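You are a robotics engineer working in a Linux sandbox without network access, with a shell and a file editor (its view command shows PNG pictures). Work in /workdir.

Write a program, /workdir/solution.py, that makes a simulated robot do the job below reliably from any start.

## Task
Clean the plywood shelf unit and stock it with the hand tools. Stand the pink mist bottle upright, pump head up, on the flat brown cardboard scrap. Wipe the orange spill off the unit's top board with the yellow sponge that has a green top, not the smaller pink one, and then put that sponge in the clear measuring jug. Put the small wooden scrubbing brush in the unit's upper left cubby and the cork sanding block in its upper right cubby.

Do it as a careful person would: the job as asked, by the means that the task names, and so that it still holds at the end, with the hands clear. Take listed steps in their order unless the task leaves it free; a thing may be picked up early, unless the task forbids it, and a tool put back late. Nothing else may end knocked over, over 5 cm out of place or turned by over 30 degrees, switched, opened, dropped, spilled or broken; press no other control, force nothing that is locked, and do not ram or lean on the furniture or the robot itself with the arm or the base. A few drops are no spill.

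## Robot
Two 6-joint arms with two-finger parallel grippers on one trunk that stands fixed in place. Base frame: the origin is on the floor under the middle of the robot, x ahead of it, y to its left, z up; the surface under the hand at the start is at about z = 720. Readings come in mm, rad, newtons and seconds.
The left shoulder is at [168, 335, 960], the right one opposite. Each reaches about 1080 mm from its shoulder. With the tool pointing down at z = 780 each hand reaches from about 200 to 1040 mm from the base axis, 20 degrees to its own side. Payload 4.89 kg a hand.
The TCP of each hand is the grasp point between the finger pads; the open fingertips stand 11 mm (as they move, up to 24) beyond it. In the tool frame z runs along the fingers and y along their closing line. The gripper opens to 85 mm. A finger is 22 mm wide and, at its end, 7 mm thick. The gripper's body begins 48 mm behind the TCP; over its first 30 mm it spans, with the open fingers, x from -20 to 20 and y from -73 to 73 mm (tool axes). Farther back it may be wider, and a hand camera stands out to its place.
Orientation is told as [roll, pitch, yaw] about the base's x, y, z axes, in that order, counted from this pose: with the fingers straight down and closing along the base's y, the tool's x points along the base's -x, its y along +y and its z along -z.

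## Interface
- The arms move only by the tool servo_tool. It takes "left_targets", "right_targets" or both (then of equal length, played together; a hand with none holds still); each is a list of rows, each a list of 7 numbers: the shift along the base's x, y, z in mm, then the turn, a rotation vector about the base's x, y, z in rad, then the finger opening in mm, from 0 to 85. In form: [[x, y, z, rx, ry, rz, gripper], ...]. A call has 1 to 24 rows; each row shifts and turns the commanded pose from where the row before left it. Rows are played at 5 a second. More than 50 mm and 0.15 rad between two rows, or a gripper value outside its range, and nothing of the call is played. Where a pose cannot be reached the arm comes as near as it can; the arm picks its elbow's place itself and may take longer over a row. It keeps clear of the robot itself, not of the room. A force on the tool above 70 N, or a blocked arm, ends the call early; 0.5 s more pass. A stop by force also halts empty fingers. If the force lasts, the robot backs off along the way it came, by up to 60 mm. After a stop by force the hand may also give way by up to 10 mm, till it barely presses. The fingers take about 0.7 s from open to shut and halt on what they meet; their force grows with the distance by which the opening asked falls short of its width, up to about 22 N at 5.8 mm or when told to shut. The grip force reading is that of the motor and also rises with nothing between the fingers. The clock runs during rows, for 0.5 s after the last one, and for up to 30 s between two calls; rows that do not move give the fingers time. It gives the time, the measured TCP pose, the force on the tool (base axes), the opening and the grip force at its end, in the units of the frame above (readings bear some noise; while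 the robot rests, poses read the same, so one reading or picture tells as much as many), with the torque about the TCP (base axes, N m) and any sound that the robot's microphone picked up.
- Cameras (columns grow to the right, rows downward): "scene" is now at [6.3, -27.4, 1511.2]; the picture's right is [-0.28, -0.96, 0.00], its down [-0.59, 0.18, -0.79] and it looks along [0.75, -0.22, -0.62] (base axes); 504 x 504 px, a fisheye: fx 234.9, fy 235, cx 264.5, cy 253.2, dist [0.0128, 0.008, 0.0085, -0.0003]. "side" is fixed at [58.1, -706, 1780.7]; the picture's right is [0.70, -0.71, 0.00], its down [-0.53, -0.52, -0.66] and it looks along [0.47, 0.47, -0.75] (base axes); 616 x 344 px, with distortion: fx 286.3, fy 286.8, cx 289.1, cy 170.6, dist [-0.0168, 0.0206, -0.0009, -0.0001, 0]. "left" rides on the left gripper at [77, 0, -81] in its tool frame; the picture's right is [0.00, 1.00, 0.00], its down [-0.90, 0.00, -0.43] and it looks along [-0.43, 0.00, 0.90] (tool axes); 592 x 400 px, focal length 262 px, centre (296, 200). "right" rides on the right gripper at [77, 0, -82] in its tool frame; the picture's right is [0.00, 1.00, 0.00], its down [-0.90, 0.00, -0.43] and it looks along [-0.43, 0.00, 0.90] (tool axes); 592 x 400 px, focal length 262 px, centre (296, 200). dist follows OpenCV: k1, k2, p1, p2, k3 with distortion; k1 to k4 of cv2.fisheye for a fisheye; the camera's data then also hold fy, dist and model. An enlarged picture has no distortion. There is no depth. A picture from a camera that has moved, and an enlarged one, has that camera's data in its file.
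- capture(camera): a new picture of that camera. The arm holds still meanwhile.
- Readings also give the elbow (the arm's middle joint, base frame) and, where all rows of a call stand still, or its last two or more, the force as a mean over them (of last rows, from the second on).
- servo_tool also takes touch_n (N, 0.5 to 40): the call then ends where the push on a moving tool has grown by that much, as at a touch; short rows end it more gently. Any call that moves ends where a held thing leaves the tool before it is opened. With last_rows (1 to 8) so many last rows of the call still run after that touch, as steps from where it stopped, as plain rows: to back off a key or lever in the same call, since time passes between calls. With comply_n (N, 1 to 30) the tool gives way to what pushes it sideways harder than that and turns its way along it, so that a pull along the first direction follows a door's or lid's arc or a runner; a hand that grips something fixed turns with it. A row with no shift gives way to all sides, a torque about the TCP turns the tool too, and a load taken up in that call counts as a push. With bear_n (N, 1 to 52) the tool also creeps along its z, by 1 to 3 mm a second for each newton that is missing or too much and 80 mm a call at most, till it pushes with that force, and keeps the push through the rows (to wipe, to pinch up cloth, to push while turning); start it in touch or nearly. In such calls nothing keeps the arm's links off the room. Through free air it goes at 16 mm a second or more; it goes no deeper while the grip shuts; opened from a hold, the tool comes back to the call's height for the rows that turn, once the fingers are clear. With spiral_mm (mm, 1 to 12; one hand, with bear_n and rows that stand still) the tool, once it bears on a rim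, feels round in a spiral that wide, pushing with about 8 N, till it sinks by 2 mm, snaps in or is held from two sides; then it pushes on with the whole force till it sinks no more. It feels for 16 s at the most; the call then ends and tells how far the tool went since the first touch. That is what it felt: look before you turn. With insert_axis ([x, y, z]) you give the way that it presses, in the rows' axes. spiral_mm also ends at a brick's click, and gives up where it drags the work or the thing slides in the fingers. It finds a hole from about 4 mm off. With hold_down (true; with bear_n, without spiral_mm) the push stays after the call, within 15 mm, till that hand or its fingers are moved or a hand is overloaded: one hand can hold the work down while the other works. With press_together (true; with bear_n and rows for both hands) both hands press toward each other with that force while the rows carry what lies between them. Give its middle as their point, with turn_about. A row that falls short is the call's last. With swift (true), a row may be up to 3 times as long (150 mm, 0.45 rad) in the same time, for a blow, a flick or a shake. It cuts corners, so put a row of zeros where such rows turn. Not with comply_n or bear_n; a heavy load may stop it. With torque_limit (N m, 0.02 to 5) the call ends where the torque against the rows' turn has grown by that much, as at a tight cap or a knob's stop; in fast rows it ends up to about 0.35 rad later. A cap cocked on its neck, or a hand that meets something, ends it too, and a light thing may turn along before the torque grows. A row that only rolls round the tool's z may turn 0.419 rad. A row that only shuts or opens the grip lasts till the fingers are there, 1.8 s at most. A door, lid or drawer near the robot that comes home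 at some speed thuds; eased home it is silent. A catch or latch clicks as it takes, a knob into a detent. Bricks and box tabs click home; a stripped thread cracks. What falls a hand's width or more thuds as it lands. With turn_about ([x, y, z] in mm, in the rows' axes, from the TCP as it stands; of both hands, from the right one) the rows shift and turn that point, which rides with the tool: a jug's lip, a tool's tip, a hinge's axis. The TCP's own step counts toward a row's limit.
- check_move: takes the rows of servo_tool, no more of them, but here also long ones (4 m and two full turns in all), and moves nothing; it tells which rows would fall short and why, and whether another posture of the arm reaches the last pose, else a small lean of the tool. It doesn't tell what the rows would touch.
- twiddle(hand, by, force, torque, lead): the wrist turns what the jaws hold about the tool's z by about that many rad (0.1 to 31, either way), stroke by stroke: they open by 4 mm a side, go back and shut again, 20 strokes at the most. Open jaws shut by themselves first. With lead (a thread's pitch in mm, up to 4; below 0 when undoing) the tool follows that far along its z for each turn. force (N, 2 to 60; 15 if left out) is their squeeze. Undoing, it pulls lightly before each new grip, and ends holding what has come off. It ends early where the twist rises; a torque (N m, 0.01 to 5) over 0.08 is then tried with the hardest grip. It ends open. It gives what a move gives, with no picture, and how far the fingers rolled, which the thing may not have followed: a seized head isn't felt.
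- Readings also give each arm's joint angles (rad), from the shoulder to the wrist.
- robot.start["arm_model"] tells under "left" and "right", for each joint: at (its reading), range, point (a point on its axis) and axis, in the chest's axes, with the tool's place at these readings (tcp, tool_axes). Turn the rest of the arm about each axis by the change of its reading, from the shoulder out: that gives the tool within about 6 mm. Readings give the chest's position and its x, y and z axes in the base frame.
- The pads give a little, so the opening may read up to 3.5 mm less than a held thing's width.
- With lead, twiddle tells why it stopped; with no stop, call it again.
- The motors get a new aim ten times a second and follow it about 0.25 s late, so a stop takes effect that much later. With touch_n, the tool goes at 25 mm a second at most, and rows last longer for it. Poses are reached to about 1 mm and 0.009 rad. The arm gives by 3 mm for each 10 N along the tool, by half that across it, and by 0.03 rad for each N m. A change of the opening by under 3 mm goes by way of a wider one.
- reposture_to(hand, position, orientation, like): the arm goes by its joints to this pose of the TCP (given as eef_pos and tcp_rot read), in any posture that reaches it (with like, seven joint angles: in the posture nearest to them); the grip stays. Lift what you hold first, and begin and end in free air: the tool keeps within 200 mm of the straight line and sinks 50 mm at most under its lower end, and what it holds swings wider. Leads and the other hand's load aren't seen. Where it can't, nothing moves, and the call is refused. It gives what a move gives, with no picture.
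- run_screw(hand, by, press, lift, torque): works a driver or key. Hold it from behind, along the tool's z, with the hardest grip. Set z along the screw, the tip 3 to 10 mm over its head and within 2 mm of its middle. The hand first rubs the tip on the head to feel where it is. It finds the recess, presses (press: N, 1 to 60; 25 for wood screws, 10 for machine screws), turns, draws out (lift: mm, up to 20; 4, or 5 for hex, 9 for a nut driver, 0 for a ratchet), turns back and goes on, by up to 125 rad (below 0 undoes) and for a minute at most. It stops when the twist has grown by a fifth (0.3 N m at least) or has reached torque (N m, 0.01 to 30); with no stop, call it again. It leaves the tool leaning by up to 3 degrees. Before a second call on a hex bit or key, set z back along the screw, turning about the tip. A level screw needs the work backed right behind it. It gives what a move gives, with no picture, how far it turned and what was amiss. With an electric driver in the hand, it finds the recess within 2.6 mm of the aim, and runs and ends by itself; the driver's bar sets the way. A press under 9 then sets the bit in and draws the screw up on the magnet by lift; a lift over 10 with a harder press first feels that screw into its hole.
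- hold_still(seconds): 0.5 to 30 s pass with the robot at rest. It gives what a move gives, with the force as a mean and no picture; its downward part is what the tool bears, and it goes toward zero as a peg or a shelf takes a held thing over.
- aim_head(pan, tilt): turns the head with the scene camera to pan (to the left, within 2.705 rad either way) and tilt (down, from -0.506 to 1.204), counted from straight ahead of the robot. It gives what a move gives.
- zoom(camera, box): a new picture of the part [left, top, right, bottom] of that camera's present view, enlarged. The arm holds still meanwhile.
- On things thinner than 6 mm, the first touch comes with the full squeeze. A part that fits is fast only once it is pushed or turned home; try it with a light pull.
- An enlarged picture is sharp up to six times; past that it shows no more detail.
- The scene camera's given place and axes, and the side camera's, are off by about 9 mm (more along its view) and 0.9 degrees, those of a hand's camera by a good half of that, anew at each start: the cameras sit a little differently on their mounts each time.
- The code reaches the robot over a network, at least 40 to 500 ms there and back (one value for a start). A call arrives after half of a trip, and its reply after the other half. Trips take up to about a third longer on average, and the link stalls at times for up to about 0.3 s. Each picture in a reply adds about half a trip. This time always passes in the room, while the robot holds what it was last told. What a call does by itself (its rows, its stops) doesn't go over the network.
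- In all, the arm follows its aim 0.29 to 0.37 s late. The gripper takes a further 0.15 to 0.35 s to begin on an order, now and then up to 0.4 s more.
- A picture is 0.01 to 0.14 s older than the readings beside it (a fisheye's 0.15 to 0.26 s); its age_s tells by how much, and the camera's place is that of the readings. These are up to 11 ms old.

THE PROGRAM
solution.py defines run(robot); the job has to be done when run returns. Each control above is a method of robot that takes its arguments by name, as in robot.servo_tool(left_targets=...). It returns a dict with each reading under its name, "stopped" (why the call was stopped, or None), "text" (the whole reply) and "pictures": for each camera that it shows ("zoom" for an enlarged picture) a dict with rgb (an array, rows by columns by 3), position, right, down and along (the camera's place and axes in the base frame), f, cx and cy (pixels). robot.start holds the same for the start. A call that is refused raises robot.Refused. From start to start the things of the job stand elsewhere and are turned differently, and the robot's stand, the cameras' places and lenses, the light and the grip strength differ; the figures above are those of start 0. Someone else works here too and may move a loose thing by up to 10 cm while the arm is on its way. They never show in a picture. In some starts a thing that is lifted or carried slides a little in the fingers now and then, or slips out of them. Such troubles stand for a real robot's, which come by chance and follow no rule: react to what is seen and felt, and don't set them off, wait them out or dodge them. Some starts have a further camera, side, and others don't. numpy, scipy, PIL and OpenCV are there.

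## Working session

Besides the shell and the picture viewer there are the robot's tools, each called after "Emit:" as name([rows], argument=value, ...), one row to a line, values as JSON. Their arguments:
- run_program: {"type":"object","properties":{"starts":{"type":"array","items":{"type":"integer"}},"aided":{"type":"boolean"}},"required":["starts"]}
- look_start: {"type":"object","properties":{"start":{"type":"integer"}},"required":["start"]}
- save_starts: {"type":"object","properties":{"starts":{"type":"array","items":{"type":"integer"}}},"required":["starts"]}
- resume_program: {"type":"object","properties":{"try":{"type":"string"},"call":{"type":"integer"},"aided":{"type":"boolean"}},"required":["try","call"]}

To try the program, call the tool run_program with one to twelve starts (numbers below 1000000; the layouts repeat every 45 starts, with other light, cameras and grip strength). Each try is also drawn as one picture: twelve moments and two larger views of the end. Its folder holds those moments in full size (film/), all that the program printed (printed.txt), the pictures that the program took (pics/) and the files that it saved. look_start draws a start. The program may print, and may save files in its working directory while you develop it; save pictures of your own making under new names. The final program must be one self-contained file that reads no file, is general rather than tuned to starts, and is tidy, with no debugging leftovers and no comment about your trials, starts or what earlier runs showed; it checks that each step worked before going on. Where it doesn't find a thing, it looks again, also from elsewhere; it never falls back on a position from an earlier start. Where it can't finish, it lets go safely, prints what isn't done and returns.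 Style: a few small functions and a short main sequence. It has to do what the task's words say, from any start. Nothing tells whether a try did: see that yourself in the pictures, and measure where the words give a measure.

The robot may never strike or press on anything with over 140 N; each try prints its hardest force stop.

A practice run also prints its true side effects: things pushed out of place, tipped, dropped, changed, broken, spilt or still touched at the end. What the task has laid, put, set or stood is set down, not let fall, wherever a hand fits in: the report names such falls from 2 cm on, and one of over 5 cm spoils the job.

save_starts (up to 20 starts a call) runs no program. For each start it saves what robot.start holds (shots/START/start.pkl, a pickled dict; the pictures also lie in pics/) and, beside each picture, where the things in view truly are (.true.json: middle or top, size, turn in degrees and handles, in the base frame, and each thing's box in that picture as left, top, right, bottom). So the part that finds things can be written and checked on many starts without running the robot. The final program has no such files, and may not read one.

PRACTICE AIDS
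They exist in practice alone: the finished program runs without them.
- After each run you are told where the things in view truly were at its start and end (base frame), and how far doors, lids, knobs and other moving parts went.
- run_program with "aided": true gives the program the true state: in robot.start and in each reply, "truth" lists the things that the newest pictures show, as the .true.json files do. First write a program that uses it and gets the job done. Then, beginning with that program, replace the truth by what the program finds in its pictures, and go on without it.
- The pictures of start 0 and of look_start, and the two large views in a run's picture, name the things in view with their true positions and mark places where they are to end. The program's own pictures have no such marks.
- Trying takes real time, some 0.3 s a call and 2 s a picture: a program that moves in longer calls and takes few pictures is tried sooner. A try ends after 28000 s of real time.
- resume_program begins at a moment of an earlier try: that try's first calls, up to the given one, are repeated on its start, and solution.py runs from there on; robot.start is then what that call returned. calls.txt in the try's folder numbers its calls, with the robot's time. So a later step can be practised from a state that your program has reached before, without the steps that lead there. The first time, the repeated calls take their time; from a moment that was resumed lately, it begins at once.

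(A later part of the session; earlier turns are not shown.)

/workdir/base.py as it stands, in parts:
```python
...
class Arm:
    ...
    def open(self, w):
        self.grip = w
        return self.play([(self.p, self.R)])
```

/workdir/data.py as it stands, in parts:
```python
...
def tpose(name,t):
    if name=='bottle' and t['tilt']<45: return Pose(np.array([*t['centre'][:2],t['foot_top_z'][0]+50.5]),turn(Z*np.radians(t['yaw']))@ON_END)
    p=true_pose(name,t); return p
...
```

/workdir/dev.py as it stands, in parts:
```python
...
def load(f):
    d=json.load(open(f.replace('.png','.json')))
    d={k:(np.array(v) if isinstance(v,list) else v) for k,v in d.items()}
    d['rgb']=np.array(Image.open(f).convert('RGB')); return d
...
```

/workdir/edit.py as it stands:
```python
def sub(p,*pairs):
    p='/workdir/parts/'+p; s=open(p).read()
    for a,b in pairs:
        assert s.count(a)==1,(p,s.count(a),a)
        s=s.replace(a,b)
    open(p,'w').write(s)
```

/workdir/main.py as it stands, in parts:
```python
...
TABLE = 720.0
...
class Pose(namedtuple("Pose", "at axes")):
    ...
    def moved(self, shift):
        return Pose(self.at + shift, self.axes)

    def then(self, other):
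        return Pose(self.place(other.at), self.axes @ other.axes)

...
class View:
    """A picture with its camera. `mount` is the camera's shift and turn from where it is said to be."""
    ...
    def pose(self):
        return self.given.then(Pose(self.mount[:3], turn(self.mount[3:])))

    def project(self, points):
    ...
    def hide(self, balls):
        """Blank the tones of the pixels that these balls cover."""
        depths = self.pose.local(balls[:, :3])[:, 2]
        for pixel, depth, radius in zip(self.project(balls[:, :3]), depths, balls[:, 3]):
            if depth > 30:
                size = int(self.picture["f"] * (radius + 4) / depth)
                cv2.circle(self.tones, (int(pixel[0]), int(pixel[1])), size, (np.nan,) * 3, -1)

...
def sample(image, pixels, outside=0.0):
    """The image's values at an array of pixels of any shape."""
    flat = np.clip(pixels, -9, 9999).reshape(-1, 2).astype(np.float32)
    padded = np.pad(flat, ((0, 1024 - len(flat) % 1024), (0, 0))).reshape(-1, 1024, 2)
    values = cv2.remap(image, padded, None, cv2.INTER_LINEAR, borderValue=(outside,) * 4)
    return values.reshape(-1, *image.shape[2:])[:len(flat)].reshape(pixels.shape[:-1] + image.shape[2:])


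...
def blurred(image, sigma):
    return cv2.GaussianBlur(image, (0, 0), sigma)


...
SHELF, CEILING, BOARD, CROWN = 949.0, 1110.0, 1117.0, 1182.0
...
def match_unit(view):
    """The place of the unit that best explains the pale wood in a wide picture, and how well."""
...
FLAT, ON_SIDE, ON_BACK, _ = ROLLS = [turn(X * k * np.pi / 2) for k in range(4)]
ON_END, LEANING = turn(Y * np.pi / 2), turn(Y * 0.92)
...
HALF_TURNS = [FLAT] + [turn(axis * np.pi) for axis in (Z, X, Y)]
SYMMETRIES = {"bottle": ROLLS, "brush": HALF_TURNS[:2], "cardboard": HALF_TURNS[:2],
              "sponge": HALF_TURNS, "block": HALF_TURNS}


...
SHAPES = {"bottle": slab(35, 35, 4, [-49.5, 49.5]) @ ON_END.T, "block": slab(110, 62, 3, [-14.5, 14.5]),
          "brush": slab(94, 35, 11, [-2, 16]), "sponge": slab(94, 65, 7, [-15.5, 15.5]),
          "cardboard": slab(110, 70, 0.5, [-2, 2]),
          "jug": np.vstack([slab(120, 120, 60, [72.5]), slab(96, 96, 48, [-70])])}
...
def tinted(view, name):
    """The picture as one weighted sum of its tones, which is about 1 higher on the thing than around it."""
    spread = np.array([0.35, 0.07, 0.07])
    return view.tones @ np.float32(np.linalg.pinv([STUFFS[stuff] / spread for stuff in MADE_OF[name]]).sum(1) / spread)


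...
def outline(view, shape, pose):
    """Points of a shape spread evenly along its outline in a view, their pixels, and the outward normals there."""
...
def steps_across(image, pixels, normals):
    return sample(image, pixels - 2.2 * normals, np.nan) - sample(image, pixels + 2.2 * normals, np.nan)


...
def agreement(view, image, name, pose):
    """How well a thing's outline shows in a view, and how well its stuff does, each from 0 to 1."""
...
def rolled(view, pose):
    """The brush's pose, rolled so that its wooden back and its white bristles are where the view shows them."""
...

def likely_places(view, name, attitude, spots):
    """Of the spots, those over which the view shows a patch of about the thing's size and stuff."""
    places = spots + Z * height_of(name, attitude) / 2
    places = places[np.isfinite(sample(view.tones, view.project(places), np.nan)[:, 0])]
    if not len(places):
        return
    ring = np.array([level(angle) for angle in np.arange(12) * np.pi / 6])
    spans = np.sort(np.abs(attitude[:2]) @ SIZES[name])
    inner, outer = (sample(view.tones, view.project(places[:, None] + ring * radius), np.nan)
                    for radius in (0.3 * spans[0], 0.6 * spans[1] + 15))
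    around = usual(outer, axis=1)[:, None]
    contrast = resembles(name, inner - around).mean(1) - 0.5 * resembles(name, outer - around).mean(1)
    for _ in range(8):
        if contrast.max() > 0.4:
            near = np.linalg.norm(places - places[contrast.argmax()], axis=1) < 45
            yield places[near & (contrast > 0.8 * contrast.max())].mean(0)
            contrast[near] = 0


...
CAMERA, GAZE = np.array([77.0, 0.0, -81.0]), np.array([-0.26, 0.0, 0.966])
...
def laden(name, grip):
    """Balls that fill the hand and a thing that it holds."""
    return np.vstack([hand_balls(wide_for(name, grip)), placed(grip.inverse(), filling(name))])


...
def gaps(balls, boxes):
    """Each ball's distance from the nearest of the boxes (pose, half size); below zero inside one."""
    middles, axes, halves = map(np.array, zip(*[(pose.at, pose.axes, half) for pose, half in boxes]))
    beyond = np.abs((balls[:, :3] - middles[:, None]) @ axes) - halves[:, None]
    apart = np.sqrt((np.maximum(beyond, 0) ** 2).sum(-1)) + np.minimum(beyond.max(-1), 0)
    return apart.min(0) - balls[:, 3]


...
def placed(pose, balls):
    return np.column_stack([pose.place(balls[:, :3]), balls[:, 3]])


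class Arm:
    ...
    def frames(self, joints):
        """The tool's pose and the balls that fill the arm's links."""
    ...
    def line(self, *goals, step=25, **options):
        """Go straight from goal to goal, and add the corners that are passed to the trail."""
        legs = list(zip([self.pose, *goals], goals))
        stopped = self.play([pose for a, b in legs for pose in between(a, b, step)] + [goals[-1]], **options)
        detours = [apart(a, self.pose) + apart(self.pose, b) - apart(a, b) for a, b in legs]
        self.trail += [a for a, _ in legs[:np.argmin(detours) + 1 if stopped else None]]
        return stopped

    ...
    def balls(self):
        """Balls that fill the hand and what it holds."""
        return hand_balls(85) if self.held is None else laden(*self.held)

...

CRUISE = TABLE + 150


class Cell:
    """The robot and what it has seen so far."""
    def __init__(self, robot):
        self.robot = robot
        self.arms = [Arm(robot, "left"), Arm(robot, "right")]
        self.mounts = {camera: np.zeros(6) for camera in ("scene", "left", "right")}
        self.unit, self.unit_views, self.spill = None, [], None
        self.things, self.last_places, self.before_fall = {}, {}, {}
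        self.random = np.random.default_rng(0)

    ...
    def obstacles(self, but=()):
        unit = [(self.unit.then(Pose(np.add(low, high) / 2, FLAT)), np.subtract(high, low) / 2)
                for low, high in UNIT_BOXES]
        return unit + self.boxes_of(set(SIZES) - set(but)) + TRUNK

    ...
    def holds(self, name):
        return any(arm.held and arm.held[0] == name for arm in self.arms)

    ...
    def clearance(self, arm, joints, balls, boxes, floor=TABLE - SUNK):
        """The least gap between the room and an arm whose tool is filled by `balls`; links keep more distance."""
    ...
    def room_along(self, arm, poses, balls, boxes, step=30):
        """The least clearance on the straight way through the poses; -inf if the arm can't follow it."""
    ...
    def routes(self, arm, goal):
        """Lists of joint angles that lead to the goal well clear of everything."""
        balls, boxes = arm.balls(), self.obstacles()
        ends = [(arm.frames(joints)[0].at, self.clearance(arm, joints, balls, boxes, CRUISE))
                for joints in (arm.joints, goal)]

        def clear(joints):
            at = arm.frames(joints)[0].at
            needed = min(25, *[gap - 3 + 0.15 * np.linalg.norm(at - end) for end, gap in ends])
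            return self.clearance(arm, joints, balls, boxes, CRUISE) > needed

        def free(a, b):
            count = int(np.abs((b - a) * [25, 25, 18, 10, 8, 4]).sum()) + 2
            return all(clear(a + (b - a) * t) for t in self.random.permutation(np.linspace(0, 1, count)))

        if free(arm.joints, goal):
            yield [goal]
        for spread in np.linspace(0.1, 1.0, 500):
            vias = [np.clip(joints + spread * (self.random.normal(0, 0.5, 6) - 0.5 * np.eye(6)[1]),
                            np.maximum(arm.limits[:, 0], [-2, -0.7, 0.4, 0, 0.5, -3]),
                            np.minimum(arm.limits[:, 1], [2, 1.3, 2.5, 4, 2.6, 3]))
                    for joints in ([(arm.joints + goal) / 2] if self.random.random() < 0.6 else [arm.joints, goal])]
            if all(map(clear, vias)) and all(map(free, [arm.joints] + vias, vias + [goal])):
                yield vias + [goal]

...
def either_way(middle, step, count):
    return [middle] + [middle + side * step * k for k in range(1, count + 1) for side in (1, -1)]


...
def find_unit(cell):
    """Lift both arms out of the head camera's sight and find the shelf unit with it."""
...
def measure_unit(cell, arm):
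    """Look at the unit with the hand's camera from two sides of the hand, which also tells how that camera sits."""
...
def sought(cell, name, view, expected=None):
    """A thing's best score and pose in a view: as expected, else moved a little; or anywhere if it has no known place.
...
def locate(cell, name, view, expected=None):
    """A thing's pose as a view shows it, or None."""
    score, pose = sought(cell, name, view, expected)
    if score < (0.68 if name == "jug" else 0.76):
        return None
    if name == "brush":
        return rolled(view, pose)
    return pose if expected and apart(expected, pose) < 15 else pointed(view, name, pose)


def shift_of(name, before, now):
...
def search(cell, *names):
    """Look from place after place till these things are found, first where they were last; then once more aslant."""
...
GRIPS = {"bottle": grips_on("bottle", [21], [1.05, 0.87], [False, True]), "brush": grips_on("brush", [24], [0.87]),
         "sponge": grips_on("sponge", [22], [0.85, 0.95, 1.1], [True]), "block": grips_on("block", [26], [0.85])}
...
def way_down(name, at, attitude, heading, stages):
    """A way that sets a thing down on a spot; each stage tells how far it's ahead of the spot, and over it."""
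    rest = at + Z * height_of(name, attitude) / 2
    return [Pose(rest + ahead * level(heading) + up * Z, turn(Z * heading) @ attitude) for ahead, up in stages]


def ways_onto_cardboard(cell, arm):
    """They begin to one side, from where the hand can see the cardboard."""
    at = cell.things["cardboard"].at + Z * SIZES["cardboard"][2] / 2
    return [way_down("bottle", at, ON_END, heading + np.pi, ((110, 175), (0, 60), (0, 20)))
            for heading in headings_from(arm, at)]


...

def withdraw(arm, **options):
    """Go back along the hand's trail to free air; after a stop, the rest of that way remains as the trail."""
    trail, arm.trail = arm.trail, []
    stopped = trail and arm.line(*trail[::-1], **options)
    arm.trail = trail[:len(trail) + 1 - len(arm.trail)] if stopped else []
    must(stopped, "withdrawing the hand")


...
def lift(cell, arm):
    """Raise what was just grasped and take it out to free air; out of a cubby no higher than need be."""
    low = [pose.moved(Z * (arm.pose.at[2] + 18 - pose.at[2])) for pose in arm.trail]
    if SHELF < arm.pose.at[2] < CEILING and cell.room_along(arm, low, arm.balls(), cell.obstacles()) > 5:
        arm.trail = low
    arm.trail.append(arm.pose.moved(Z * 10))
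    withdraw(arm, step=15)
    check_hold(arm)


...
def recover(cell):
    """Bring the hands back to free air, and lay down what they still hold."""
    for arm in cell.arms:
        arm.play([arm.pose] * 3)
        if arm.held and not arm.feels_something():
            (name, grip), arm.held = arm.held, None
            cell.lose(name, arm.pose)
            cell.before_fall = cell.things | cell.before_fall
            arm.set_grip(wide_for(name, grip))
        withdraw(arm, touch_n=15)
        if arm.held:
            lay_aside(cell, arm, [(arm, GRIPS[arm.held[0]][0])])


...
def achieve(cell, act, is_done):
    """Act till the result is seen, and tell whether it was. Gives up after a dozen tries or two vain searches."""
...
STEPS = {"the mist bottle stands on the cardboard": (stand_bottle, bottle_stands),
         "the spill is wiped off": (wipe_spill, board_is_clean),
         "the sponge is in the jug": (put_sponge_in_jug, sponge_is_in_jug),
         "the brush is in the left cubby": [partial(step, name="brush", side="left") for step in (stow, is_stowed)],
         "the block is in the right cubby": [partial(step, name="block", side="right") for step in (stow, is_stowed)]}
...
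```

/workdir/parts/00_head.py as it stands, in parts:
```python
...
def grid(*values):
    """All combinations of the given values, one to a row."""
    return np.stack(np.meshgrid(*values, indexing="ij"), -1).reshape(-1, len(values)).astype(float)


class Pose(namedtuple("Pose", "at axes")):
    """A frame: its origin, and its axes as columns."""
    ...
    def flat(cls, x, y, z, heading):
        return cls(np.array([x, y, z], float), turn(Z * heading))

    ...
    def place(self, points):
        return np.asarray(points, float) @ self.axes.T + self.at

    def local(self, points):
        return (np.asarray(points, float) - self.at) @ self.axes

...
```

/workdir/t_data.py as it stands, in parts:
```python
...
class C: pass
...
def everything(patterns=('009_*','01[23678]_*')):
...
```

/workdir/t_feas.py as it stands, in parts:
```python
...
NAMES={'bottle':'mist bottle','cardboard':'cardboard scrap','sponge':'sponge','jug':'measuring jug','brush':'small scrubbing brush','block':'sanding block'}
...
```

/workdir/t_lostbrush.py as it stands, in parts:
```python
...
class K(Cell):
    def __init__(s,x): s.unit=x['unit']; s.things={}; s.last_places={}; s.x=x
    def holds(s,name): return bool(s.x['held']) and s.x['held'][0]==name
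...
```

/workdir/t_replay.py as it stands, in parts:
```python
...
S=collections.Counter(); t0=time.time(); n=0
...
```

```bash
cd /workdir
cat > t_cork.py <<'E'
from t_data import *
from dev import load
import sys
def speckle(view,pose,side=1):
    pts=grid(np.arange(-44,45,1.5),np.arange(-21,22,1.5),[15*side])
    t=sample(view.tones,view.project(pose.place(pts)),np.nan)[:,0].reshape(59,-1)
    if not np.isfinite(t).all(): return np.nan
    return np.median(np.abs(blurred(t,0.9)-blurred(t,2.5))[3:-3,3:-3])
rows=[]
for pat in ('025_*','028_*','029_*','034_*'):
  for d in sorted(glob.glob('runs/'+pat)):
    if not os.path.exists(d+'/rec.pkl'): continue
    for x in everything([d[5:]]):
        t=x['truth'].get(NAMES['block'])
        if not t or (x['held'] and x['held'][0]=='block') or 10<t.get('tilt',0)<170: continue
        p=tpose('block',dict(t,tilt=0)); v=x['view']
        eye=p.local(v.pose.at); far=np.linalg.norm(eye); up=eye[2]/far
        if far>700 or up<0.3: continue
        if agreement(v,tinted(v,'block'),'block',p)[0]<0.7: continue
        s=speckle(v,p)
        if np.isfinite(s): rows.append((x['id'],t.get('tilt',0)>90,far,up,s,p.at[2]>900))
m=match_unit(View(load(sorted(glob.glob('runs/039_start152/pics/*_scene.png'))[-1]),np.zeros(6)))[0]
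c=C(); c.unit=Pose.flat(m[0],m[1],0,m[2]); c.things={}; c.last_places={}
for n in '260_right 265_right 267_right 284_left 286_left 304_right 329_right'.split():
    v=View(load(f'runs/039_start152/pics/{n}.png'),np.zeros(6)); s,p=sought(c,'block',v)
    if p:
        eye=p.local(v.pose.at); far=np.linalg.norm(eye); rows.append(('152:'+n,True,far,eye[2]/far,speckle(v,p),p.at[2]>900))
pickle.dump(rows,open('/tmp/cork.pkl','wb'))
for r in rows:
    if r[1]: print(r[0],'far %.0f up %.2f s %.4f'%r[2:5],r[5])
A=np.array([r[2:] for r in rows if not r[1]],float)
for shelf in (0,1):
  for lo,hi in ((0,200),(200,300),(300,400),(400,500),(500,700)):
    for a,b in ((.3,.5),(.5,.7),(.7,1)):
        k=(A[:,0]>=lo)&(A[:,0]<hi)&(A[:,1]>=a)&(A[:,1]<b)&(A[:,3]==shelf)
        if k.any(): print('cork shelf',shelf,lo,hi,a,k.sum(),np.percentile(A[k,2],[0,5,50]).round(4))
E
time OMP_NUM_THREADS=1 python -W ignore t_cork.py; cat exp_tip.py; cat exp_run.py
```

```text
"""puts each thing into an awkward state first, then lets the program do that step"""
import sys; sys.path.insert(0,'/workdir')
import main, exp_run
from main import *
def tip(cell,name,attitude,spots):
    def ways(cell,arm):
        return [way_down(name,s,attitude,h,((-70,175),(-70,30),(0,20)) if abs(attitude[2,0])>.1 else ((0,175),(0,60),(0,20))) for s in spots for h in headings_from(arm,s)]
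    arm=main.fetch(cell,name,ways); way=main.carry(cell,arm,ways); main.set_down(cell,arm,way)
    cell.lose(name,way[-1]); exp_run.log('SABOTAGED',name)
def free(cell,name):
    spots=cell.unit.place(grid([-330,-260,-400],either_way(0,70,3),[TABLE]))
    return spots[gaps(np.column_stack([spots,np.full(len(spots),65)]),cell.obstacles(but=[name]))>25][:4]
def short(robot):
    cell=main.Cell(robot); find_unit(cell)
    for arm in cell.arms: measure_unit(cell,arm)
    search(cell,*SIZES); S=list(STEPS.values()); k=int(abs(cell.unit.at[0]))%2
    def t(f,*a):
        try: f(cell,*a)
        except Trouble as e: exp_run.log('SABOTAGE FAILED',e); recover(cell)
    draw_from_wall(cell)
    t(tip,'bottle',FLAT,[cell.things['cardboard'].place([20*k,28*k,2])]); main.achieve(cell,*S[0])
    t(tip,'sponge',turn(Y*.55)@ON_SIDE,free(cell,'sponge')); main.achieve(cell,*S[1]); main.achieve(cell,*S[2])
    t(tip,'brush',turn(Y*.7)@ON_SIDE,free(cell,'brush')); main.achieve(cell,*S[3])
    t(tip,'block',turn(Y*.55)@ON_SIDE,free(cell,'block')); main.achieve(cell,*S[4])
main.run=short; exp_run.LIMIT=480
run=exp_run.run
"""runs main.run unchanged; logs what it sees against the truth (if aided)"""
import sys, time, traceback, pickle; sys.path.insert(0,'/workdir')
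import main
from main import *
from t_feas import true_pose, NAMES
LIMIT=520; LOG=[]; rec=[]; G={}
def log(*a): LOG.append('%3d %3.0fs '%(G['r'].n,G['r'].clock)+' '.join(map(str,a)))
class Spy:
    def __init__(s,robot): s._r=robot; s.start=robot.start; s.Refused=robot.Refused; s.n=0; s.clock=0; s.truth={}; s.now={}
    def __getattr__(s,name):
        f=getattr(s._r,name)
        def call(**kw):
            if s.n>LIMIT: raise RuntimeError('call limit')
            r=f(**kw); s.n+=1; s.clock=r.get('clock',s.clock)
            if r.get('truth') is not None:
                s.now={t['name']:t for t in r['truth']}
                for k,n in NAMES.items():
                    h=G['c'].holder()
                    if n in s.now and n in s.truth and G.get('last')!=k and np.linalg.norm(np.subtract(s.now[n]['centre'],s.truth[n]['centre']))>3: log('   TRUTH',k,s.truth[n]['centre'],'->',s.now[n]['centre'],s.now[n].get('tilt'))
                s.truth.update(s.now)
                h=G['c'].holder()
                if h and name=='servo_tool' and NAMES[h.held[0]] in s.now:
                    t=s.now[NAMES[h.held[0]]]; ax=Rotation.from_euler('xyz',r[h.name+'_tcp_rot']).as_matrix()@FINGERS_DOWN
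                    p=Pose(np.array(r[h.name+'_eef_pos']),ax).then(h.held[1].inverse()); d=p.local(t['centre'])
                    tl=t.get('tilt',0)-np.degrees(np.arccos(np.clip(-p.axes[2,0] if h.held[0]=='bottle' else p.axes[2,2],-1,1))) if 'tilt' in t else 0
                    if G.get('inhand') is None or np.abs(d-G['inhand']).max()>2.5: log('   INHAND',h.held[0],d.round().astype(int).tolist(),'tilt%+.0f'%tl,'z%.0f'%t['centre'][2]); G['inhand']=d
                elif not h: G['inhand']=None
            odd=[l for l in r['text'].split('\n') if l.strip() and not l.strip().startswith(('clock','left_','right_','chest','stops so far',' stops so far','head pan','left joints','right joints'))]
            if name=='servo_tool' and (odd or r['stopped']) and kw.get('touch_n') not in (4,7): log('   ',' / '.join(odd)[:160], kw.get('touch_n',''))
            return r
        return call
def wrap(name,fmt):
    f=getattr(main,name)
    def g(*a,**k):
        r=f(*a,**k); t=fmt(r,*a,**k)
        if t: log(name,t)
        return r
    setattr(main,name,g)
def off(name,p):
    t=G['r'].truth.get(NAMES[name])
    if p is None or t is None: return 'none' if p is None else 'u%s'%G['c'].unit.local(p.at).round().astype(int).tolist()
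    c=np.array(t['centre']) if name!='jug' else true_pose(name,t).at
    if name=='bottle' and t['tilt']<45: c=np.array([*c[:2],t['foot_top_z'][0]+50.5])
    d=(p.at-c).round().astype(int).tolist(); q=true_pose(name,t)
    return 'err%s %ddeg tilt%s'%(d,np.degrees(wrapped(p.heading-q.heading,2*np.pi if name in('jug','bottle') else np.pi)) if not stands(p) else 0,t.get('tilt',''))
def run(robot):
    robot=G['r']=Spy(robot)
    init=Cell.__init__; look=Cell.look
    def i2(c,r): G['c']=c; init(c,r)
    def l2(c,cam):
        v=look(c,cam); h=c.holder()
        if c.unit is not None and cam!='scene':
            rec.append(dict(pic=v.picture,cam=cam,truth=dict(robot.now),alltruth=dict(robot.truth),asked=[],held=h and (h.held[0],tuple(h.held[1]),tuple(h.pose)),
                arms=[(a.joints,tuple(a.pose),a.opening) for a in c.arms],n=robot.n,things={k:tuple(p) for k,p in c.things.items()}))
        return v
    Cell.__init__=i2; Cell.look=l2
    def loc(r,c,name,view,expected=None):
        rec[-1]['asked'].append((name,expected and tuple(expected)))
        if sys._getframe(2).f_code.co_name=='look_again' or r is not None and (expected is None or shift_of(name,expected,r)>15):
            return '#%d %s %s%s %s'%(len(rec)-1,name,'new' if expected is None else 'shift%.0f'%shift_of(name,expected,r) if r else '', ' s%.2f,%.1f'%agreement(view,tinted(view,name),name,r or expected),off(name,r))
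    wrap('locate',loc)
    wrap('spill_in',lambda r,*a:'#%d %s'%(len(rec)-1,None if r is None else (len(r),r.min(0).tolist(),r.max(0).tolist()) if len(r) else 'clean'))
    wrap('green_in_jug',lambda r,*a:'#%d %s'%(len(rec)-1,r))
    def gr(r,c,name,arm,grip,face):
        if r: G['last']=name
        return '%s %s lean%.0f%s -> %s %.0fmm %.0fN'%(name,arm.name,np.degrees(np.arccos(-grip.axes[2,2])),'o' if grip.axes[2,0]>0 else '',r,arm.opening,arm.squeeze)
    wrap('grasp',gr)
    sg=Arm.set_grip
    def s2(arm,opening):
        if opening in (0,11,22,74): G['c'].look(arm.name); rec[-1]['tag']='pre%d'%opening
        sg(arm,opening)
    Arm.set_grip=s2
    td=main.touch_down
    def t2(arm,force,**k):
        z=arm.pose.at[2]; r=td(arm,force,**k); log('touch_down after %.0fmm %.0fmm %s'%(z-arm.pose.at[2],arm.opening,'' if r else 'NO TOUCH')); return r
    main.touch_down=t2
    wrap('drag_clear',lambda r,c,n:n)
    wrap('achieve',lambda r,c,act,d:'%s %s'%(getattr(act,'__name__',None) or act.keywords['name'],r))
    main.print=lambda *a:(log('PRINT',*a),None if 'left the' in str(a) else print(robot.n,' '.join(map(str,a))[:110]))
    try: main.run(robot)
    except Exception: print(traceback.format_exc()[-400:] if robot.n<=LIMIT else 'LIMIT')
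    open('log.txt','w').write('\n'.join(LOG)+'\n')
    pickle.dump(dict(rec=rec,mounts=G['c'].mounts,unit=tuple(G['c'].unit)),open('rec.pkl','wb'))Traceback (most recent call last):
  File "/workdir/t_cork.py", line 20, in <module>
    s=speckle(v,p)
  File "/workdir/t_cork.py", line 6, in speckle
    t=sample(view.tones,view.project(pose.place(pts)),np.nan)[:,0].reshape(59,-1)
ValueError: cannot reshape array of size 1740 into shape (59,newaxis)

real	0m1.791s
user	0m1.169s
sys	0m0.428s
```

```bash
cd /workdir; sed -i 's/reshape(59,-1)/reshape(60,-1)/' t_cork.py; time OMP_NUM_THREADS=1 python -W ignore t_cork.py
```

```text
152:260_right far 492 up 0.89 s 0.0030 False
152:265_right far 293 up 0.96 s 0.0041 False
152:267_right far 210 up 0.92 s 0.0052 False
152:284_left far 299 up 0.58 s 0.0100 False
152:286_left far 198 up 0.43 s 0.0116 False
152:304_right far 244 up 0.74 s 0.0036 True
152:329_right far 243 up 0.73 s 0.0037 True
cork shelf 0 0 200 0.3 5 [0.0213 0.0225 0.0307]
cork shelf 0 200 300 0.3 28 [0.0212 0.0227 0.0262]
cork shelf 0 200 300 0.5 22 [0.021  0.0217 0.0271]
cork shelf 0 200 300 0.7 25 [0.0271 0.0283 0.0326]
cork shelf 0 300 400 0.3 8 [0.0145 0.0147 0.0191]
cork shelf 0 300 400 0.5 63 [0.0172 0.0207 0.0262]
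cork shelf 0 300 400 0.7 31 [0.0209 0.0243 0.0287]
cork shelf 0 400 500 0.3 12 [0.0097 0.0112 0.0166]
cork shelf 0 400 500 0.5 15 [0.017  0.0175 0.0234]
cork shelf 0 400 500 0.7 43 [0.0173 0.0203 0.025 ]
cork shelf 0 500 700 0.3 4 [0.0097 0.0099 0.0118]
cork shelf 0 500 700 0.5 27 [0.0093 0.0113 0.0157]
cork shelf 0 500 700 0.7 115 [0.0111 0.0129 0.0183]
cork shelf 1 200 300 0.5 2 [0.0261 0.0261 0.0264]
cork shelf 1 200 300 0.7 63 [0.0253 0.0259 0.0307]
cork shelf 1 500 700 0.3 2 [0.0087 0.0087 0.0089]
real	0m24.137s
user	0m22.014s
sys	0m1.511s
```

```bash
cd /workdir; cat > /tmp/s.py <<'E'
import sys; sys.path.insert(0,'/workdir')
from main import *
ax=np.array([[0,1,0],[-.9,0,-.43],[-.43,0,.9]]).T
for gi,grip in enumerate(GRIPS['bottle']):
  for ahead,up in ((110,175),(110,110),(110,80),(90,80),(130,80),(70,80),(150,80),(130,65),(110,65)):
    p=way_down('bottle',np.array([0,0,724.]),ON_END,0,[(ahead,up)])[0]; tool=p.then(grip); cam=tool.then(Pose(CAMERA,ax))
    v=View(dict(rgb=np.full((400,592,3),99),position=cam.at,right=cam.axes[:,0],down=cam.axes[:,1],along=cam.axes[:,2],f=262,cx=296,cy=200),np.zeros(6))
    v.hide(placed(tool,laden('bottle',grip)))
    out=[]
    for shift in ((0,0),(40,0),(-40,0),(0,50)):
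      s=[]
      for h in (0,.8,1.57):
        _,px,n=outline(v,SHAPES['cardboard'],Pose.flat(*shift,722,h)); s.append(np.isfinite(steps_across(v.tones[...,0],px,n)+sample(v.tones,px+4*n,np.nan)[:,0]).mean())
      out.append('%.2f'%min(s))
    b=placed(tool,laden('bottle',grip))
    print(gi,ahead,up,out,'px',v.project([0,0,722]).round(),'cam',cam.at.round(),'low %.0f'%((b[:,2]-b[:,3]).min()-TABLE))
E
OMP_NUM_THREADS=1 python -W ignore /tmp/s.py | head -27
```

```text
0 110 175 ['1.00', '0.78', '1.00', '1.00'] px [296. 154.] cam [  90.    0. 1079.] low 179
0 110 110 ['1.00', '0.80', '1.00', '1.00'] px [296. 140.] cam [  90.    0. 1014.] low 114
0 110 80 ['1.00', '0.80', '1.00', '1.00'] px [296. 131.] cam [ 90.   0. 984.] low 84
0 90 80 ['1.00', '0.70', '1.00', '1.00'] px [296. 151.] cam [ 70.   0. 984.] low 84
0 130 80 ['1.00', '1.00', '1.00', '1.00'] px [296. 112.] cam [110.   0. 984.] low 84
0 70 80 ['0.80', '0.58', '1.00', '0.88'] px [296. 170.] cam [ 50.   0. 984.] low 84
0 150 80 ['1.00', '1.00', '0.97', '1.00'] px [296.  94.] cam [130.   0. 984.] low 84
0 130 65 ['1.00', '1.00', '1.00', '1.00'] px [296. 106.] cam [110.   0. 969.] low 69
0 110 65 ['1.00', '0.80', '1.00', '1.00'] px [296. 126.] cam [ 90.   0. 969.] low 69
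1 110 175 ['0.82', '1.00', '0.63', '0.93'] px [296. 120.] cam [ 223.   -0. 1002.] low 179
1 110 110 ['0.55', '0.77', '0.35', '0.65'] px [296. 156.] cam [223.  -0. 937.] low 114
1 110 80 ['0.43', '0.63', '0.00', '0.60'] px [296. 176.] cam [223.  -0. 907.] low 84
1 90 80 ['0.53', '0.73', '0.18', '0.65'] px [296. 164.] cam [203.  -0. 907.] low 84
1 130 80 ['0.18', '0.53', '0.00', '0.55'] px [296. 187.] cam [243.  -0. 907.] low 84
1 70 80 ['0.63', '0.83', '0.43', '0.72'] px [296. 150.] cam [183.  -0. 907.] low 84
1 150 80 ['0.00', '0.43', '0.00', '0.50'] px [296. 197.] cam [263.  -0. 907.] low 84
1 130 65 ['0.05', '0.50', '0.00', '0.53'] px [296. 198.] cam [243.  -0. 892.] low 69
1 110 65 ['0.28', '0.58', '0.00', '0.57'] px [296. 187.] cam [223.  -0. 892.] low 69
2 110 175 ['0.67', '0.45', '0.98', '0.77'] px [296. 188.] cam [ 112.    0. 1082.] low 179
2 110 110 ['0.75', '0.55', '1.00', '0.87'] px [296. 172.] cam [ 112.    0. 1017.] low 114
2 110 80 ['0.78', '0.58', '1.00', '0.92'] px [296. 162.] cam [112.   0. 987.] low 84
2 90 80 ['0.68', '0.47', '1.00', '0.73'] px [296. 179.] cam [ 92.   0. 987.] low 84
2 130 80 ['1.00', '0.68', '1.00', '1.00'] px [296. 145.] cam [132.   0. 987.] low 84
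2 70 80 ['0.58', '0.33', '0.78', '0.63'] px [296. 197.] cam [ 72.   0. 987.] low 84
2 150 80 ['1.00', '0.78', '1.00', '1.00'] px [296. 129.] cam [152.   0. 987.] low 84
2 130 65 ['1.00', '0.72', '1.00', '1.00'] px [296. 138.] cam [132.   0. 972.] low 69
2 110 65 ['0.82', '0.62', '1.00', '0.95'] px [296. 156.] cam [112.   0. 972.] low 69
```

```bash
cd /workdir; cat > /tmp/e.py <<'E'
from edit import sub
sub('30_things.py',('''"brush": HALF_TURNS[:2], "cardboard": HALF_TURNS[:2],
              "sponge": HALF_TURNS, "block": HALF_TURNS}''','''"sponge": HALF_TURNS,
              "brush": HALF_TURNS[:2], "block": HALF_TURNS[:2], "cardboard": HALF_TURNS[:2]}'''))
sub('35_finding.py',('''def likely_places(''','''def cork_side_told(view, pose):
    """The block's pose, turned over if the view shows it so: its top is speckled cork, its underside smooth paper."""
    eye = pose.local(view.pose.at)
    face = grid(np.linspace(-44, 44, 60), np.linspace(-21, 21, 29), [15 * np.sign(eye[2])])
    pale = sample(view.tones, view.project(pose.place(face)), np.nan)[:, 0].reshape(60, -1)
    if np.isnan(pale).any() or not np.linalg.norm(eye) < min(560, abs(eye[2]) / 0.65):
        return pose
    speckled = np.median(np.abs(blurred(pale, 0.9) - blurred(pale, 2.5))[3:-3, 3:-3]) > 0.009
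    return pose if speckled == (eye[2] > 0) else Pose(pose.at, pose.axes @ ON_BACK)


def likely_places('''))
sub('50_cell.py',('CRUISE = TABLE + 150\n','''CRUISE = TABLE + 150
LOW_CRUISE = TABLE + 40  # for the bottle, which would bounce far if it fell from higher up
'''),
 ('self.things, self.last_places, self.before_fall = {}, {}, {}','self.things, self.last_places, self.before_fall, self.fallen = {}, {}, {}, set()'),
 ('''        balls, boxes = arm.balls(), self.obstacles()
        ends = [(arm.frames(joints)[0].at, self.clearance(arm, joints, balls, boxes, CRUISE))
''','''        balls, boxes, floor = arm.balls(), self.obstacles(), LOW_CRUISE if self.holds("bottle") else CRUISE
        ends = [(arm.frames(joints)[0].at, self.clearance(arm, joints, balls, boxes, floor))
'''),
 ('return self.clearance(arm, joints, balls, boxes, CRUISE) > needed','return self.clearance(arm, joints, balls, boxes, floor) > needed'))
sub('60_seeing.py',('''        return rolled(view, pose)
''','''        return rolled(view, pose)
    if name == "block" and name in cell.fallen:
        return cork_side_told(view, pose)
'''))
sub('70_plans.py',('((110, 175), (0, 60), (0, 20))','((90, 100), (0, 60), (0, 20))'))
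sub('80_moves.py',('''def withdraw(arm, **options):
    """Go back along the hand's trail to free air; after a stop, the rest of that way remains as the trail."""
    trail, arm.trail = arm.trail, []
    stopped = trail and arm.line(*trail[::-1], **options)
''','''def withdraw(arm, *onward, **options):
    """Go back along the hand's trail to free air, and maybe one pose on; after a stop, the trail's rest remains."""
    trail, arm.trail = arm.trail, []
    stopped = trail and arm.line(*trail[::-1], *onward, **options)
'''),
('''out to free air; out of a cubby no higher than need be."""
    low = [pose.moved(Z * (arm.pose.at[2] + 18 - pose.at[2])) for pose in arm.trail]
    if SHELF < arm.pose.at[2] < CEILING and cell.room_along(arm, low, arm.balls(), cell.obstacles()) > 5:
        arm.trail = low
    arm.trail.append(arm.pose.moved(Z * 10))
    withdraw(arm, step=15)
''','''out to free air; the bottle goes level out of its cubby and down."""
    inside, outside, down = (arm.pose.moved(cell.unit.axes @ shift)
                             for shift in ([-50, 0, 18], [-155, 0, 18], [-185, 0, -105]))
    low = (cell.holds("bottle") and arm.pose.at[2] > SHELF
           and cell.room_along(arm, [inside, outside, down], arm.balls(), cell.obstacles()) > 5)
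    arm.trail = ([outside, inside] if low else arm.trail) + [arm.pose.moved(Z * 10)]
    withdraw(arm, *[down] * bool(low), step=20)
'''),
('''            cell.before_fall = cell.things | cell.before_fall
''','''            cell.before_fall, cell.fallen = cell.things | cell.before_fall, cell.fallen | {name}
'''))
E
PYTHONPATH=. python /tmp/e.py; ./build.sh; awk 'length>120' main.py; sed -i 's/s.last_places={}; s.x=x/s.last_places={}; s.x=x; s.fallen={"block"}/' t_replay.py t_lostbrush.py
sed -i "s/for name,att in (('brush',ROLLS\[1\]).*/for name,att in (('block',ROLLS[1]),('block',ROLLS[2]),('block',ROLLS[3]),('block',ON_END)):/" fake.py
(OMP_NUM_THREADS=1 python -W ignore t_expo.py $(seq 0 14) > /tmp/a.txt 2>&1 &  OMP_NUM_THREADS=1 python -W ignore t_expo.py $(seq 15 29) > /tmp/b.txt 2>&1; wait); cat /tmp/a.txt /tmp/b.txt
```

```text
0 7s bot:l69 bot:l60 spo:r49o bru:l0 bru:r50 up12 blo:r49 up12
1 11s bot:l69 bot:l60 spo:r0 spo:r54o bru:l50 up12 blo:r49 up12
2 6s bot:l69 bot:l60 spo:r54o bru:l50 up12 blo:r49 up12
3 7s bot:r69 bot:r60 spo:r54o bru:r50 up12 blo:r49 up12
4 4s bot:r69 bot:r60 spo:r49o bru:r50 up12 blo:r49 up12
5 5s bot:l69 bot:l60 spo:l49o bru:l50 up12 blo:l49 up12
6 8s bot:l69 bot:l60 spo:l0 spo:r49o bru:l50 up12 blo:r0 blo:l49 up12
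7 6s bot:l69 bot:l60 spo:l49o bru:l0 bru:l50 up12 blo:l0 blo:l49 up12
8 6s bot:l69 bot:l60 spo:r49o bru:l50 up12 blo:r49 up12
9 6s bot:l69 bot:l60 spo:r54o bru:l50 up12 blo:r0 blo:l49 up12
10 7s bot:l69 bot:l60 spo:r0 spo:l54o spo:r49o bru:l50 up12 blo:r49 up12
11 6s bot:l69 bot:l60 spo:l17 spo:l49o bru:l0 bru:l50 up12 blo:l49 up12
12 5s bot:l69 bot:l60 spo:r49o bru:l0 bru:r50 up12 blo:l49 up12
13 3s bot:l69 bot:l60 spo:l49o bru:l50 up12 blo:l49 up12
14 5s bot:l69 bot:l60 spo:l49o bru:l50 up12 blo:r49 up12
bottle  total 17.8s  h>120 4.7  h>200 1.4  h>280 0.0  h>360 0.0 | u<-480 0.0  u<-550 0.0  u<-620 0.0 | max h 247 min u -473
sponge  total 34.7s  h>120 26.7  h>200 15.9  h>280 9.5  h>360 6.4 | u<-480 2.6  u<-550 0.4  u<-620 0.0 | max h 750 min u -612
brush   total 16.6s  h>120 12.8  h>200 8.3  h>280 1.7  h>360 0.8 | u<-480 0.2  u<-550 0.0  u<-620 0.0 | max h 541 min u -522
block   total 15.5s  h>120 12.2  h>200 8.4  h>280 1.4  h>360 0.3 | u<-480 0.5  u<-550 0.0  u<-620 0.0 | max h 395 min u -513
15 8s bot:l69 bot:l60 spo:l0 spo:l49o bru:l0 bru:l50 up12 blo:l49 up12
16 5s bot:l69 bot:l60 spo:l49o bru:l50 up12 blo:l49 up12
17 10s bot:l69 bot:l60 spo:l0 spo:r54o bru:l50 up12 blo:r49 up12
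18 9s bot:l69 bot:l60 spo:r54o bru:l0 bru:r50 up12 blo:r49 up12
19 7s bot:l69 bot:l60 spo:l49o bru:l50 up12 blo:r0 blo:l49 up12
20 6s bot:l69 bot:l60 spo:l49o bru:l50 up12 blo:l49 up12
21 5s bot:l69 bot:l60 spo:l49o bru:l50 up12 blo:l49 up12
22 7s bot:l69 bot:l60 spo:l49o bru:l17 bru:l50 up12 blo:l49 up12
23 8s bot:l69 bot:l60 spo:l0 spo:l49o bru:l0 bru:l50 up12 blo:l0 blo:l49 up12
24 5s bot:l69 bot:l60 spo:r49o bru:l0 bru:r50 up12 blo:l49 up12
25 9s bot:l69 bot:l60 spo:r0 spo:l54o spo:l49o bru:l0 bru:r50 up12 blo:r0 blo:l49 up12
26 5s bot:l69 bot:l60 spo:l49o bru:l50 up12 blo:l49 up12
27 7s bot:l69 bot:l60 spo:l0 spo:l49o bru:l0 bru:l50 up12 blo:l0 blo:l49 up12
28 5s bot:l69 bot:l60 spo:l49o bru:l0 bru:l50 up12 blo:l0 blo:l49 up12
29 5s bot:l69 bot:l60 spo:l0 spo:l49o bru:l0 bru:l50 up12 blo:l49 up12
bottle  total 17.0s  h>120 3.6  h>200 1.5  h>280 0.1  h>360 0.0 | u<-480 0.9  u<-550 0.1  u<-620 0.0 | max h 344 min u -578
sponge  total 35.2s  h>120 26.0  h>200 14.3  h>280 8.0  h>360 5.2 | u<-480 2.3  u<-550 0.2  u<-620 0.0 | max h 627 min u -597
brush   total 20.8s  h>120 14.2  h>200 8.3  h>280 0.9  h>360 0.1 | u<-480 0.5  u<-550 0.0  u<-620 0.0 | max h 396 min u -528
block   total 17.2s  h>120 12.8  h>200 8.2  h>280 1.1  h>360 0.2 | u<-480 0.2  u<-550 0.0  u<-620 0.0 | max h 412 min u -529
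```

```bash
cd /workdir; (OMP_NUM_THREADS=1 timeout 240 python -W ignore fake.py tip 0 3 5 7 10 13 > /tmp/a.txt 2>&1 &  OMP_NUM_THREADS=1 timeout 240 python -W ignore fake.py tip 15 17 20 23 25 28 > /tmp/b.txt 2>&1; wait); cat /tmp/a.txt /tmp/b.txt
```

```text
0 blo:r50 toppled blo:r49 up12 2s | blo:r0 blo:r50 toppled blo:r49 up12 21s | blo:r34 toppled blo:r49 up12 3s | blo:r41o up12 1s
3 blo:r50 toppled blo:r49 up12 2s | blo:r0 blo:r50 toppled blo:r49 up12 13s | blo:r20o toppled blo:r49 up12 2s | blo:r41o up12 1s
5 blo:l50 toppled blo:l49 up12 2s | blo:l0 blo:l50 toppled blo:l49 up12 9s | blo:l50 toppled blo:l49 up12 1s | blo:l41o up12 1s
7 blo:l20 toppled blo:l49 up12 3s | blo:l0 blo:l50 toppled blo:l49 up12 9s | blo:l50 toppled blo:l49 up12 2s | blo:l41o up12 1s
10 blo:r50 toppled blo:l49 up12 3s | blo:r50 toppled blo:r0 blo:l49 up12 4s | blo:r50 toppled blo:l49 up12 2s | blo:l41o up12 1s
13 blo:l50 toppled blo:l49 up12 2s | blo:l0 blo:l50 toppled blo:l49 up12 17s | blo:l50o toppled blo:l49 up12 2s | blo:l41o up12 1s
15 blo:l34 toppled blo:l49 up12 3s | blo:l0 blo:l50 toppled blo:l49 up12 16s | blo:l20 toppled blo:l49 up12 2s | blo:l41o up12 1s
17 blo:l34 toppled blo:r0 blo:l49 up12 3s | blo:r0 blo:l50 toppled blo:r0 blo:l49 up12 39s | blo:r50 toppled blo:r49 up12 3s | blo:r41o up12 1s
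20 blo:l20 toppled blo:l49 up12 3s | blo:l50 toppled blo:l49 up12 3s | blo:l50o toppled blo:l49 up12 3s | blo:l41o up12 1s
Traceback (most recent call last):
  File "/workdir/fake.py", line 57, in <module>
    for n in (map(int,a) if a else range(30)): f(n)
                                               ~^^^
  File "/workdir/fake.py", line 52, in tipped
    tried(c,log,JOBS[name]); out.append(' '.join(log)+' %.0fs'%(time.time()-t))
    ~~~~~^^^^^^^^^^^^^^^^^^
  File "/workdir/fake.py", line 35, in tried
    try: f(c)
         ~^^^
  File "/workdir/fake.py", line 39, in <lambda>
    JOBS={'bottle':main.stand_bottle,'wipe':main.wipe_spill,'sponge':main.put_sponge_in_jug,'brush':lambda c:main.stow(c,'brush','left'),'block':lambda c:main.stow(c,'block','right')}
                                                                                                                                                          ~~~~~~~~~^^^^^^^^^^^^^^^^^^^
  File "/workdir/main.py", line 1481, in stow
    arm = fetch(cell, name, ways)
  File "/workdir/main.py", line 1352, in fetch
    drag_clear(cell, name)
    ~~~~~~~~~~^^^^^^^^^^^^
  File "/workdir/main.py", line 1322, in drag_clear
    plan = level_under(name, pose) == TABLE and way_to_drag(cell, name)
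           ~~~~~~~~~~~^^^^^^^^^^^^
  File "/workdir/main.py", line 319, in level_under
    return min((TABLE, SHELF, BOARD), key=lambda z: abs(pose.at[2] - height_of(name, pose.axes) / 2 - z))
  File "/workdir/main.py", line 319, in <lambda>
    return min((TABLE, SHELF, BOARD), key=lambda z: abs(pose.at[2] - height_of(name, pose.axes) / 2 - z))
                                                        ^^^^^^^
AttributeError: 'int' object has no attribute 'at'
```

```bash
cd /workdir
cat > exp_flip.py <<'E'
"""turns the block upside down first, then lets the program do that step"""
import sys; sys.path.insert(0,'/workdir')
import main, exp_run, exp_tip
from main import *
def short(robot):
    cell=main.Cell(robot); find_unit(cell)
    for arm in cell.arms: measure_unit(cell,arm)
    search(cell,'block','brush','sponge','cardboard','jug'); S=list(STEPS.values()); late=cell.unit.heading>0.4
    spots=cell.unit.place(grid([-260,-190,-330,-400],either_way(0,70,4),[TABLE]))
    spots=spots[gaps(np.column_stack([spots,np.full(len(spots),65)]),cell.obstacles(but=['block']))>25][:14]
    for _ in range(3):
        try: exp_tip.tip(cell,'block',LEANING@ON_BACK,spots); break
        except Trouble as e: exp_run.log('SABOTAGE FAILED',e); print('sabotage',e); recover(cell)
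    if late: main.achieve(cell,*S[4])
    cell.fallen.add('block'); print(main.achieve(cell,*S[4]))
main.run=short; exp_run.LIMIT=330
run=exp_run.run
E
cp exp_flip.py solution.py
(OMP_NUM_THREADS=1 timeout 570 python -W ignore t_replay.py known '034_*' '029_*' '028_*' > /tmp/k.txt 2>&1 &)
```

```text
(no output)
```

Emit:
run_program(starts=[153,150,154], aided=true)

```text
start 153: the program ran to its end; ended at 233 s after 99 calls; force stops 0; side effects: sponge was laid on the spill, not wiped over it; picture: runs/041_start153/film.png
truly, at the start (base frame, mm): mist bottle middle [969.0, 131.0, 966.0], turned -91.0 degrees; cardboard scrap middle [669.0, 281.0, 722.0], turned -7.0 degrees; sponge middle [476.0, -15.0, 736.0]; measuring jug middle [458.0, -544.0, 792.0], turned -72.0 degrees; small scrubbing brush middle [614.0, 64.0, 737.0], turned -111.0 degrees; upper left cubby top [1040.0, 87.0, 949.0], turned -90.0 degrees; sanding block middle [628.0, -131.0, 735.0], turned 115.0 degrees; upper right cubby top [1040.0, -116.0, 949.0], turned -90.0 degrees
truly, at the end (base frame, mm): mist bottle middle [969.0, 131.0, 966.0], turned -91.0 degrees; cardboard scrap middle [669.0, 281.0, 722.0], turned -7.0 degrees; sponge middle [476.0, -15.0, 736.0]; measuring jug middle [458.0, -544.0, 792.0], turned -72.0 degrees; small scrubbing brush middle [614.0, 64.0, 737.0], turned -111.0 degrees; upper left cubby top [1040.0, 87.0, 949.0], turned -90.0 degrees; sanding block middle [969.0, -116.0, 964.0], turned 1.0 degrees; upper right cubby top [1040.0, -116.0, 949.0], turned -90.0 degrees; thin top board middle [1039.0, -13.0, 1114.0], turned -90.0 degrees; mist button middle [887.0, 133.0, 966.0], slid to -0.0 (shut 0.0, open 5.0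); pump head middle [955.0, 131.0, 966.0], turned -91.0 degrees; plywood shelf unit middle [1042.0, -13.0, 951.0], turned -90.0 degrees; striped rag middle [966.0, -77.0, 755.0], its own corners [[893.0, -34.0, 731.0], [959.0, -175.0, 739.0], [967.0, -75.0, 739.0], [920.0, 11.0, 739.0]], 27% lying open; plywood drawer middle [1021.0, 113.0, 777.0], slid to 0.0 (shut 0.0, open 190.0)
truly, parts that move: mist button slides from 0 (shut) to 5 (open) mm: -0 at the start, -0 to -0 on the way, -0 at the end; plywood drawer slides from 0 (shut) to 190 (open) mm: 0 at the start, 0 to 0 on the way, 0 at the end
True

start 150: the program ran to its end; ended at 829 s after 331 calls; force stops 0; side effects: sanding block tipped; sponge was laid on the spill, not wiped over it; picture: runs/041_start150/film.png
truly, at the start (base frame, mm): mist bottle middle [663.0, 778.0, 966.0], turned -46.0 degrees; cardboard scrap middle [353.0, 504.0, 722.0], turned 21.0 degrees; sponge middle [525.0, 220.0, 736.0]; measuring jug middle [683.0, -10.0, 792.0], turned -119.0 degrees; small scrubbing brush middle [480.0, 397.0, 737.0], turned -13.0 degrees; upper left cubby top [744.0, 797.0, 949.0], turned -45.0 degrees; sanding block middle [602.0, 336.0, 735.0], turned 108.0 degrees; upper right cubby top [888.0, 654.0, 949.0], turned -45.0 degrees
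truly, at the end (base frame, mm): mist bottle middle [663.0, 778.0, 966.0], turned -46.0 degrees; cardboard scrap middle [353.0, 504.0, 722.0], turned 21.0 degrees; sponge middle [525.0, 220.0, 736.0]; measuring jug middle [683.0, -10.0, 792.0], turned -119.0 degrees; small scrubbing brush middle [480.0, 395.0, 737.0], turned -13.0 degrees; upper left cubby top [744.0, 797.0, 949.0], turned -45.0 degrees; sanding block middle [466.0, 446.0, 751.0], turned -7.0 degrees; upper right cubby top [888.0, 654.0, 949.0], turned -45.0 degrees
truly, parts that move: mist button slides from 0 (shut) to 5 (open) mm: -0 at the start, -0 to -0 on the way, -0 at the end; plywood drawer slides from 0 (shut) to 190 (open) mm: 0 at the start, 0 to 0 on the way, 0 at the end
sabotage the block met nothing to rest on
264 Trouble: the block wasn't found
LIMIT

start 154: the program ran to its end; ended at 367 s after 143 calls; force stops 0; side effects: sponge was laid on the spill, not wiped over it; picture: runs/041_start154/film.png
truly, at the start (base frame, mm): mist bottle middle [919.0, 181.0, 966.0], turned -91.0 degrees; cardboard scrap middle [628.0, 205.0, 722.0], turned 132.0 degrees; sponge middle [447.0, -126.0, 736.0]; measuring jug middle [490.0, -387.0, 792.0], turned -174.0 degrees; small scrubbing brush middle [437.0, 148.0, 737.0], turned 73.0 degrees; upper left cubby top [990.0, 137.0, 949.0], turned -90.0 degrees; sanding block middle [522.0, 16.0, 735.0], turned 52.0 degrees; upper right cubby top [990.0, -66.0, 949.0], turned -90.0 degrees
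truly, at the end (base frame, mm): mist bottle middle [919.0, 181.0, 966.0], turned -91.0 degrees; cardboard scrap middle [628.0, 205.0, 722.0], turned 132.0 degrees; sponge middle [447.0, -126.0, 736.0]; measuring jug middle [490.0, -387.0, 792.0], turned -174.0 degrees; small scrubbing brush middle [437.0, 148.0, 737.0], turned 73.0 degrees; upper left cubby top [990.0, 137.0, 949.0], turned -90.0 degrees; sanding block middle [920.0, -65.0, 964.0], turned -179.0 degrees; upper right cubby top [990.0, -66.0, 949.0], turned -90.0 degrees; thin top board middle [990.0, 37.0, 1114.0], turned -90.0 degrees; mist button middle [837.0, 183.0, 966.0], slid to -0.0 (shut 0.0, open 5.0); pump head middle [905.0, 181.0, 966.0], turned -91.0 degrees; plywood shelf unit middle [993.0, 37.0, 951.0], turned -90.0 degrees; striped rag middle [917.0, -27.0, 755.0], its own corners [[843.0, 16.0, 731.0], [909.0, -125.0, 739.0], [917.0, -25.0, 739.0], [870.0, 61.0, 739.0]], 27% lying open; plywood drawer middle [971.0, 163.0, 777.0], slid to 0.0 (shut 0.0, open 190.0)
truly, parts that move: mist button slides from 0 (shut) to 5 (open) mm: -0 at the start, -0 to -0 on the way, -0 at the end; plywood drawer slides from 0 (shut) to 190 (open) mm: 0 at the start, 0 to 0 on the way, 0 at the end
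True
```

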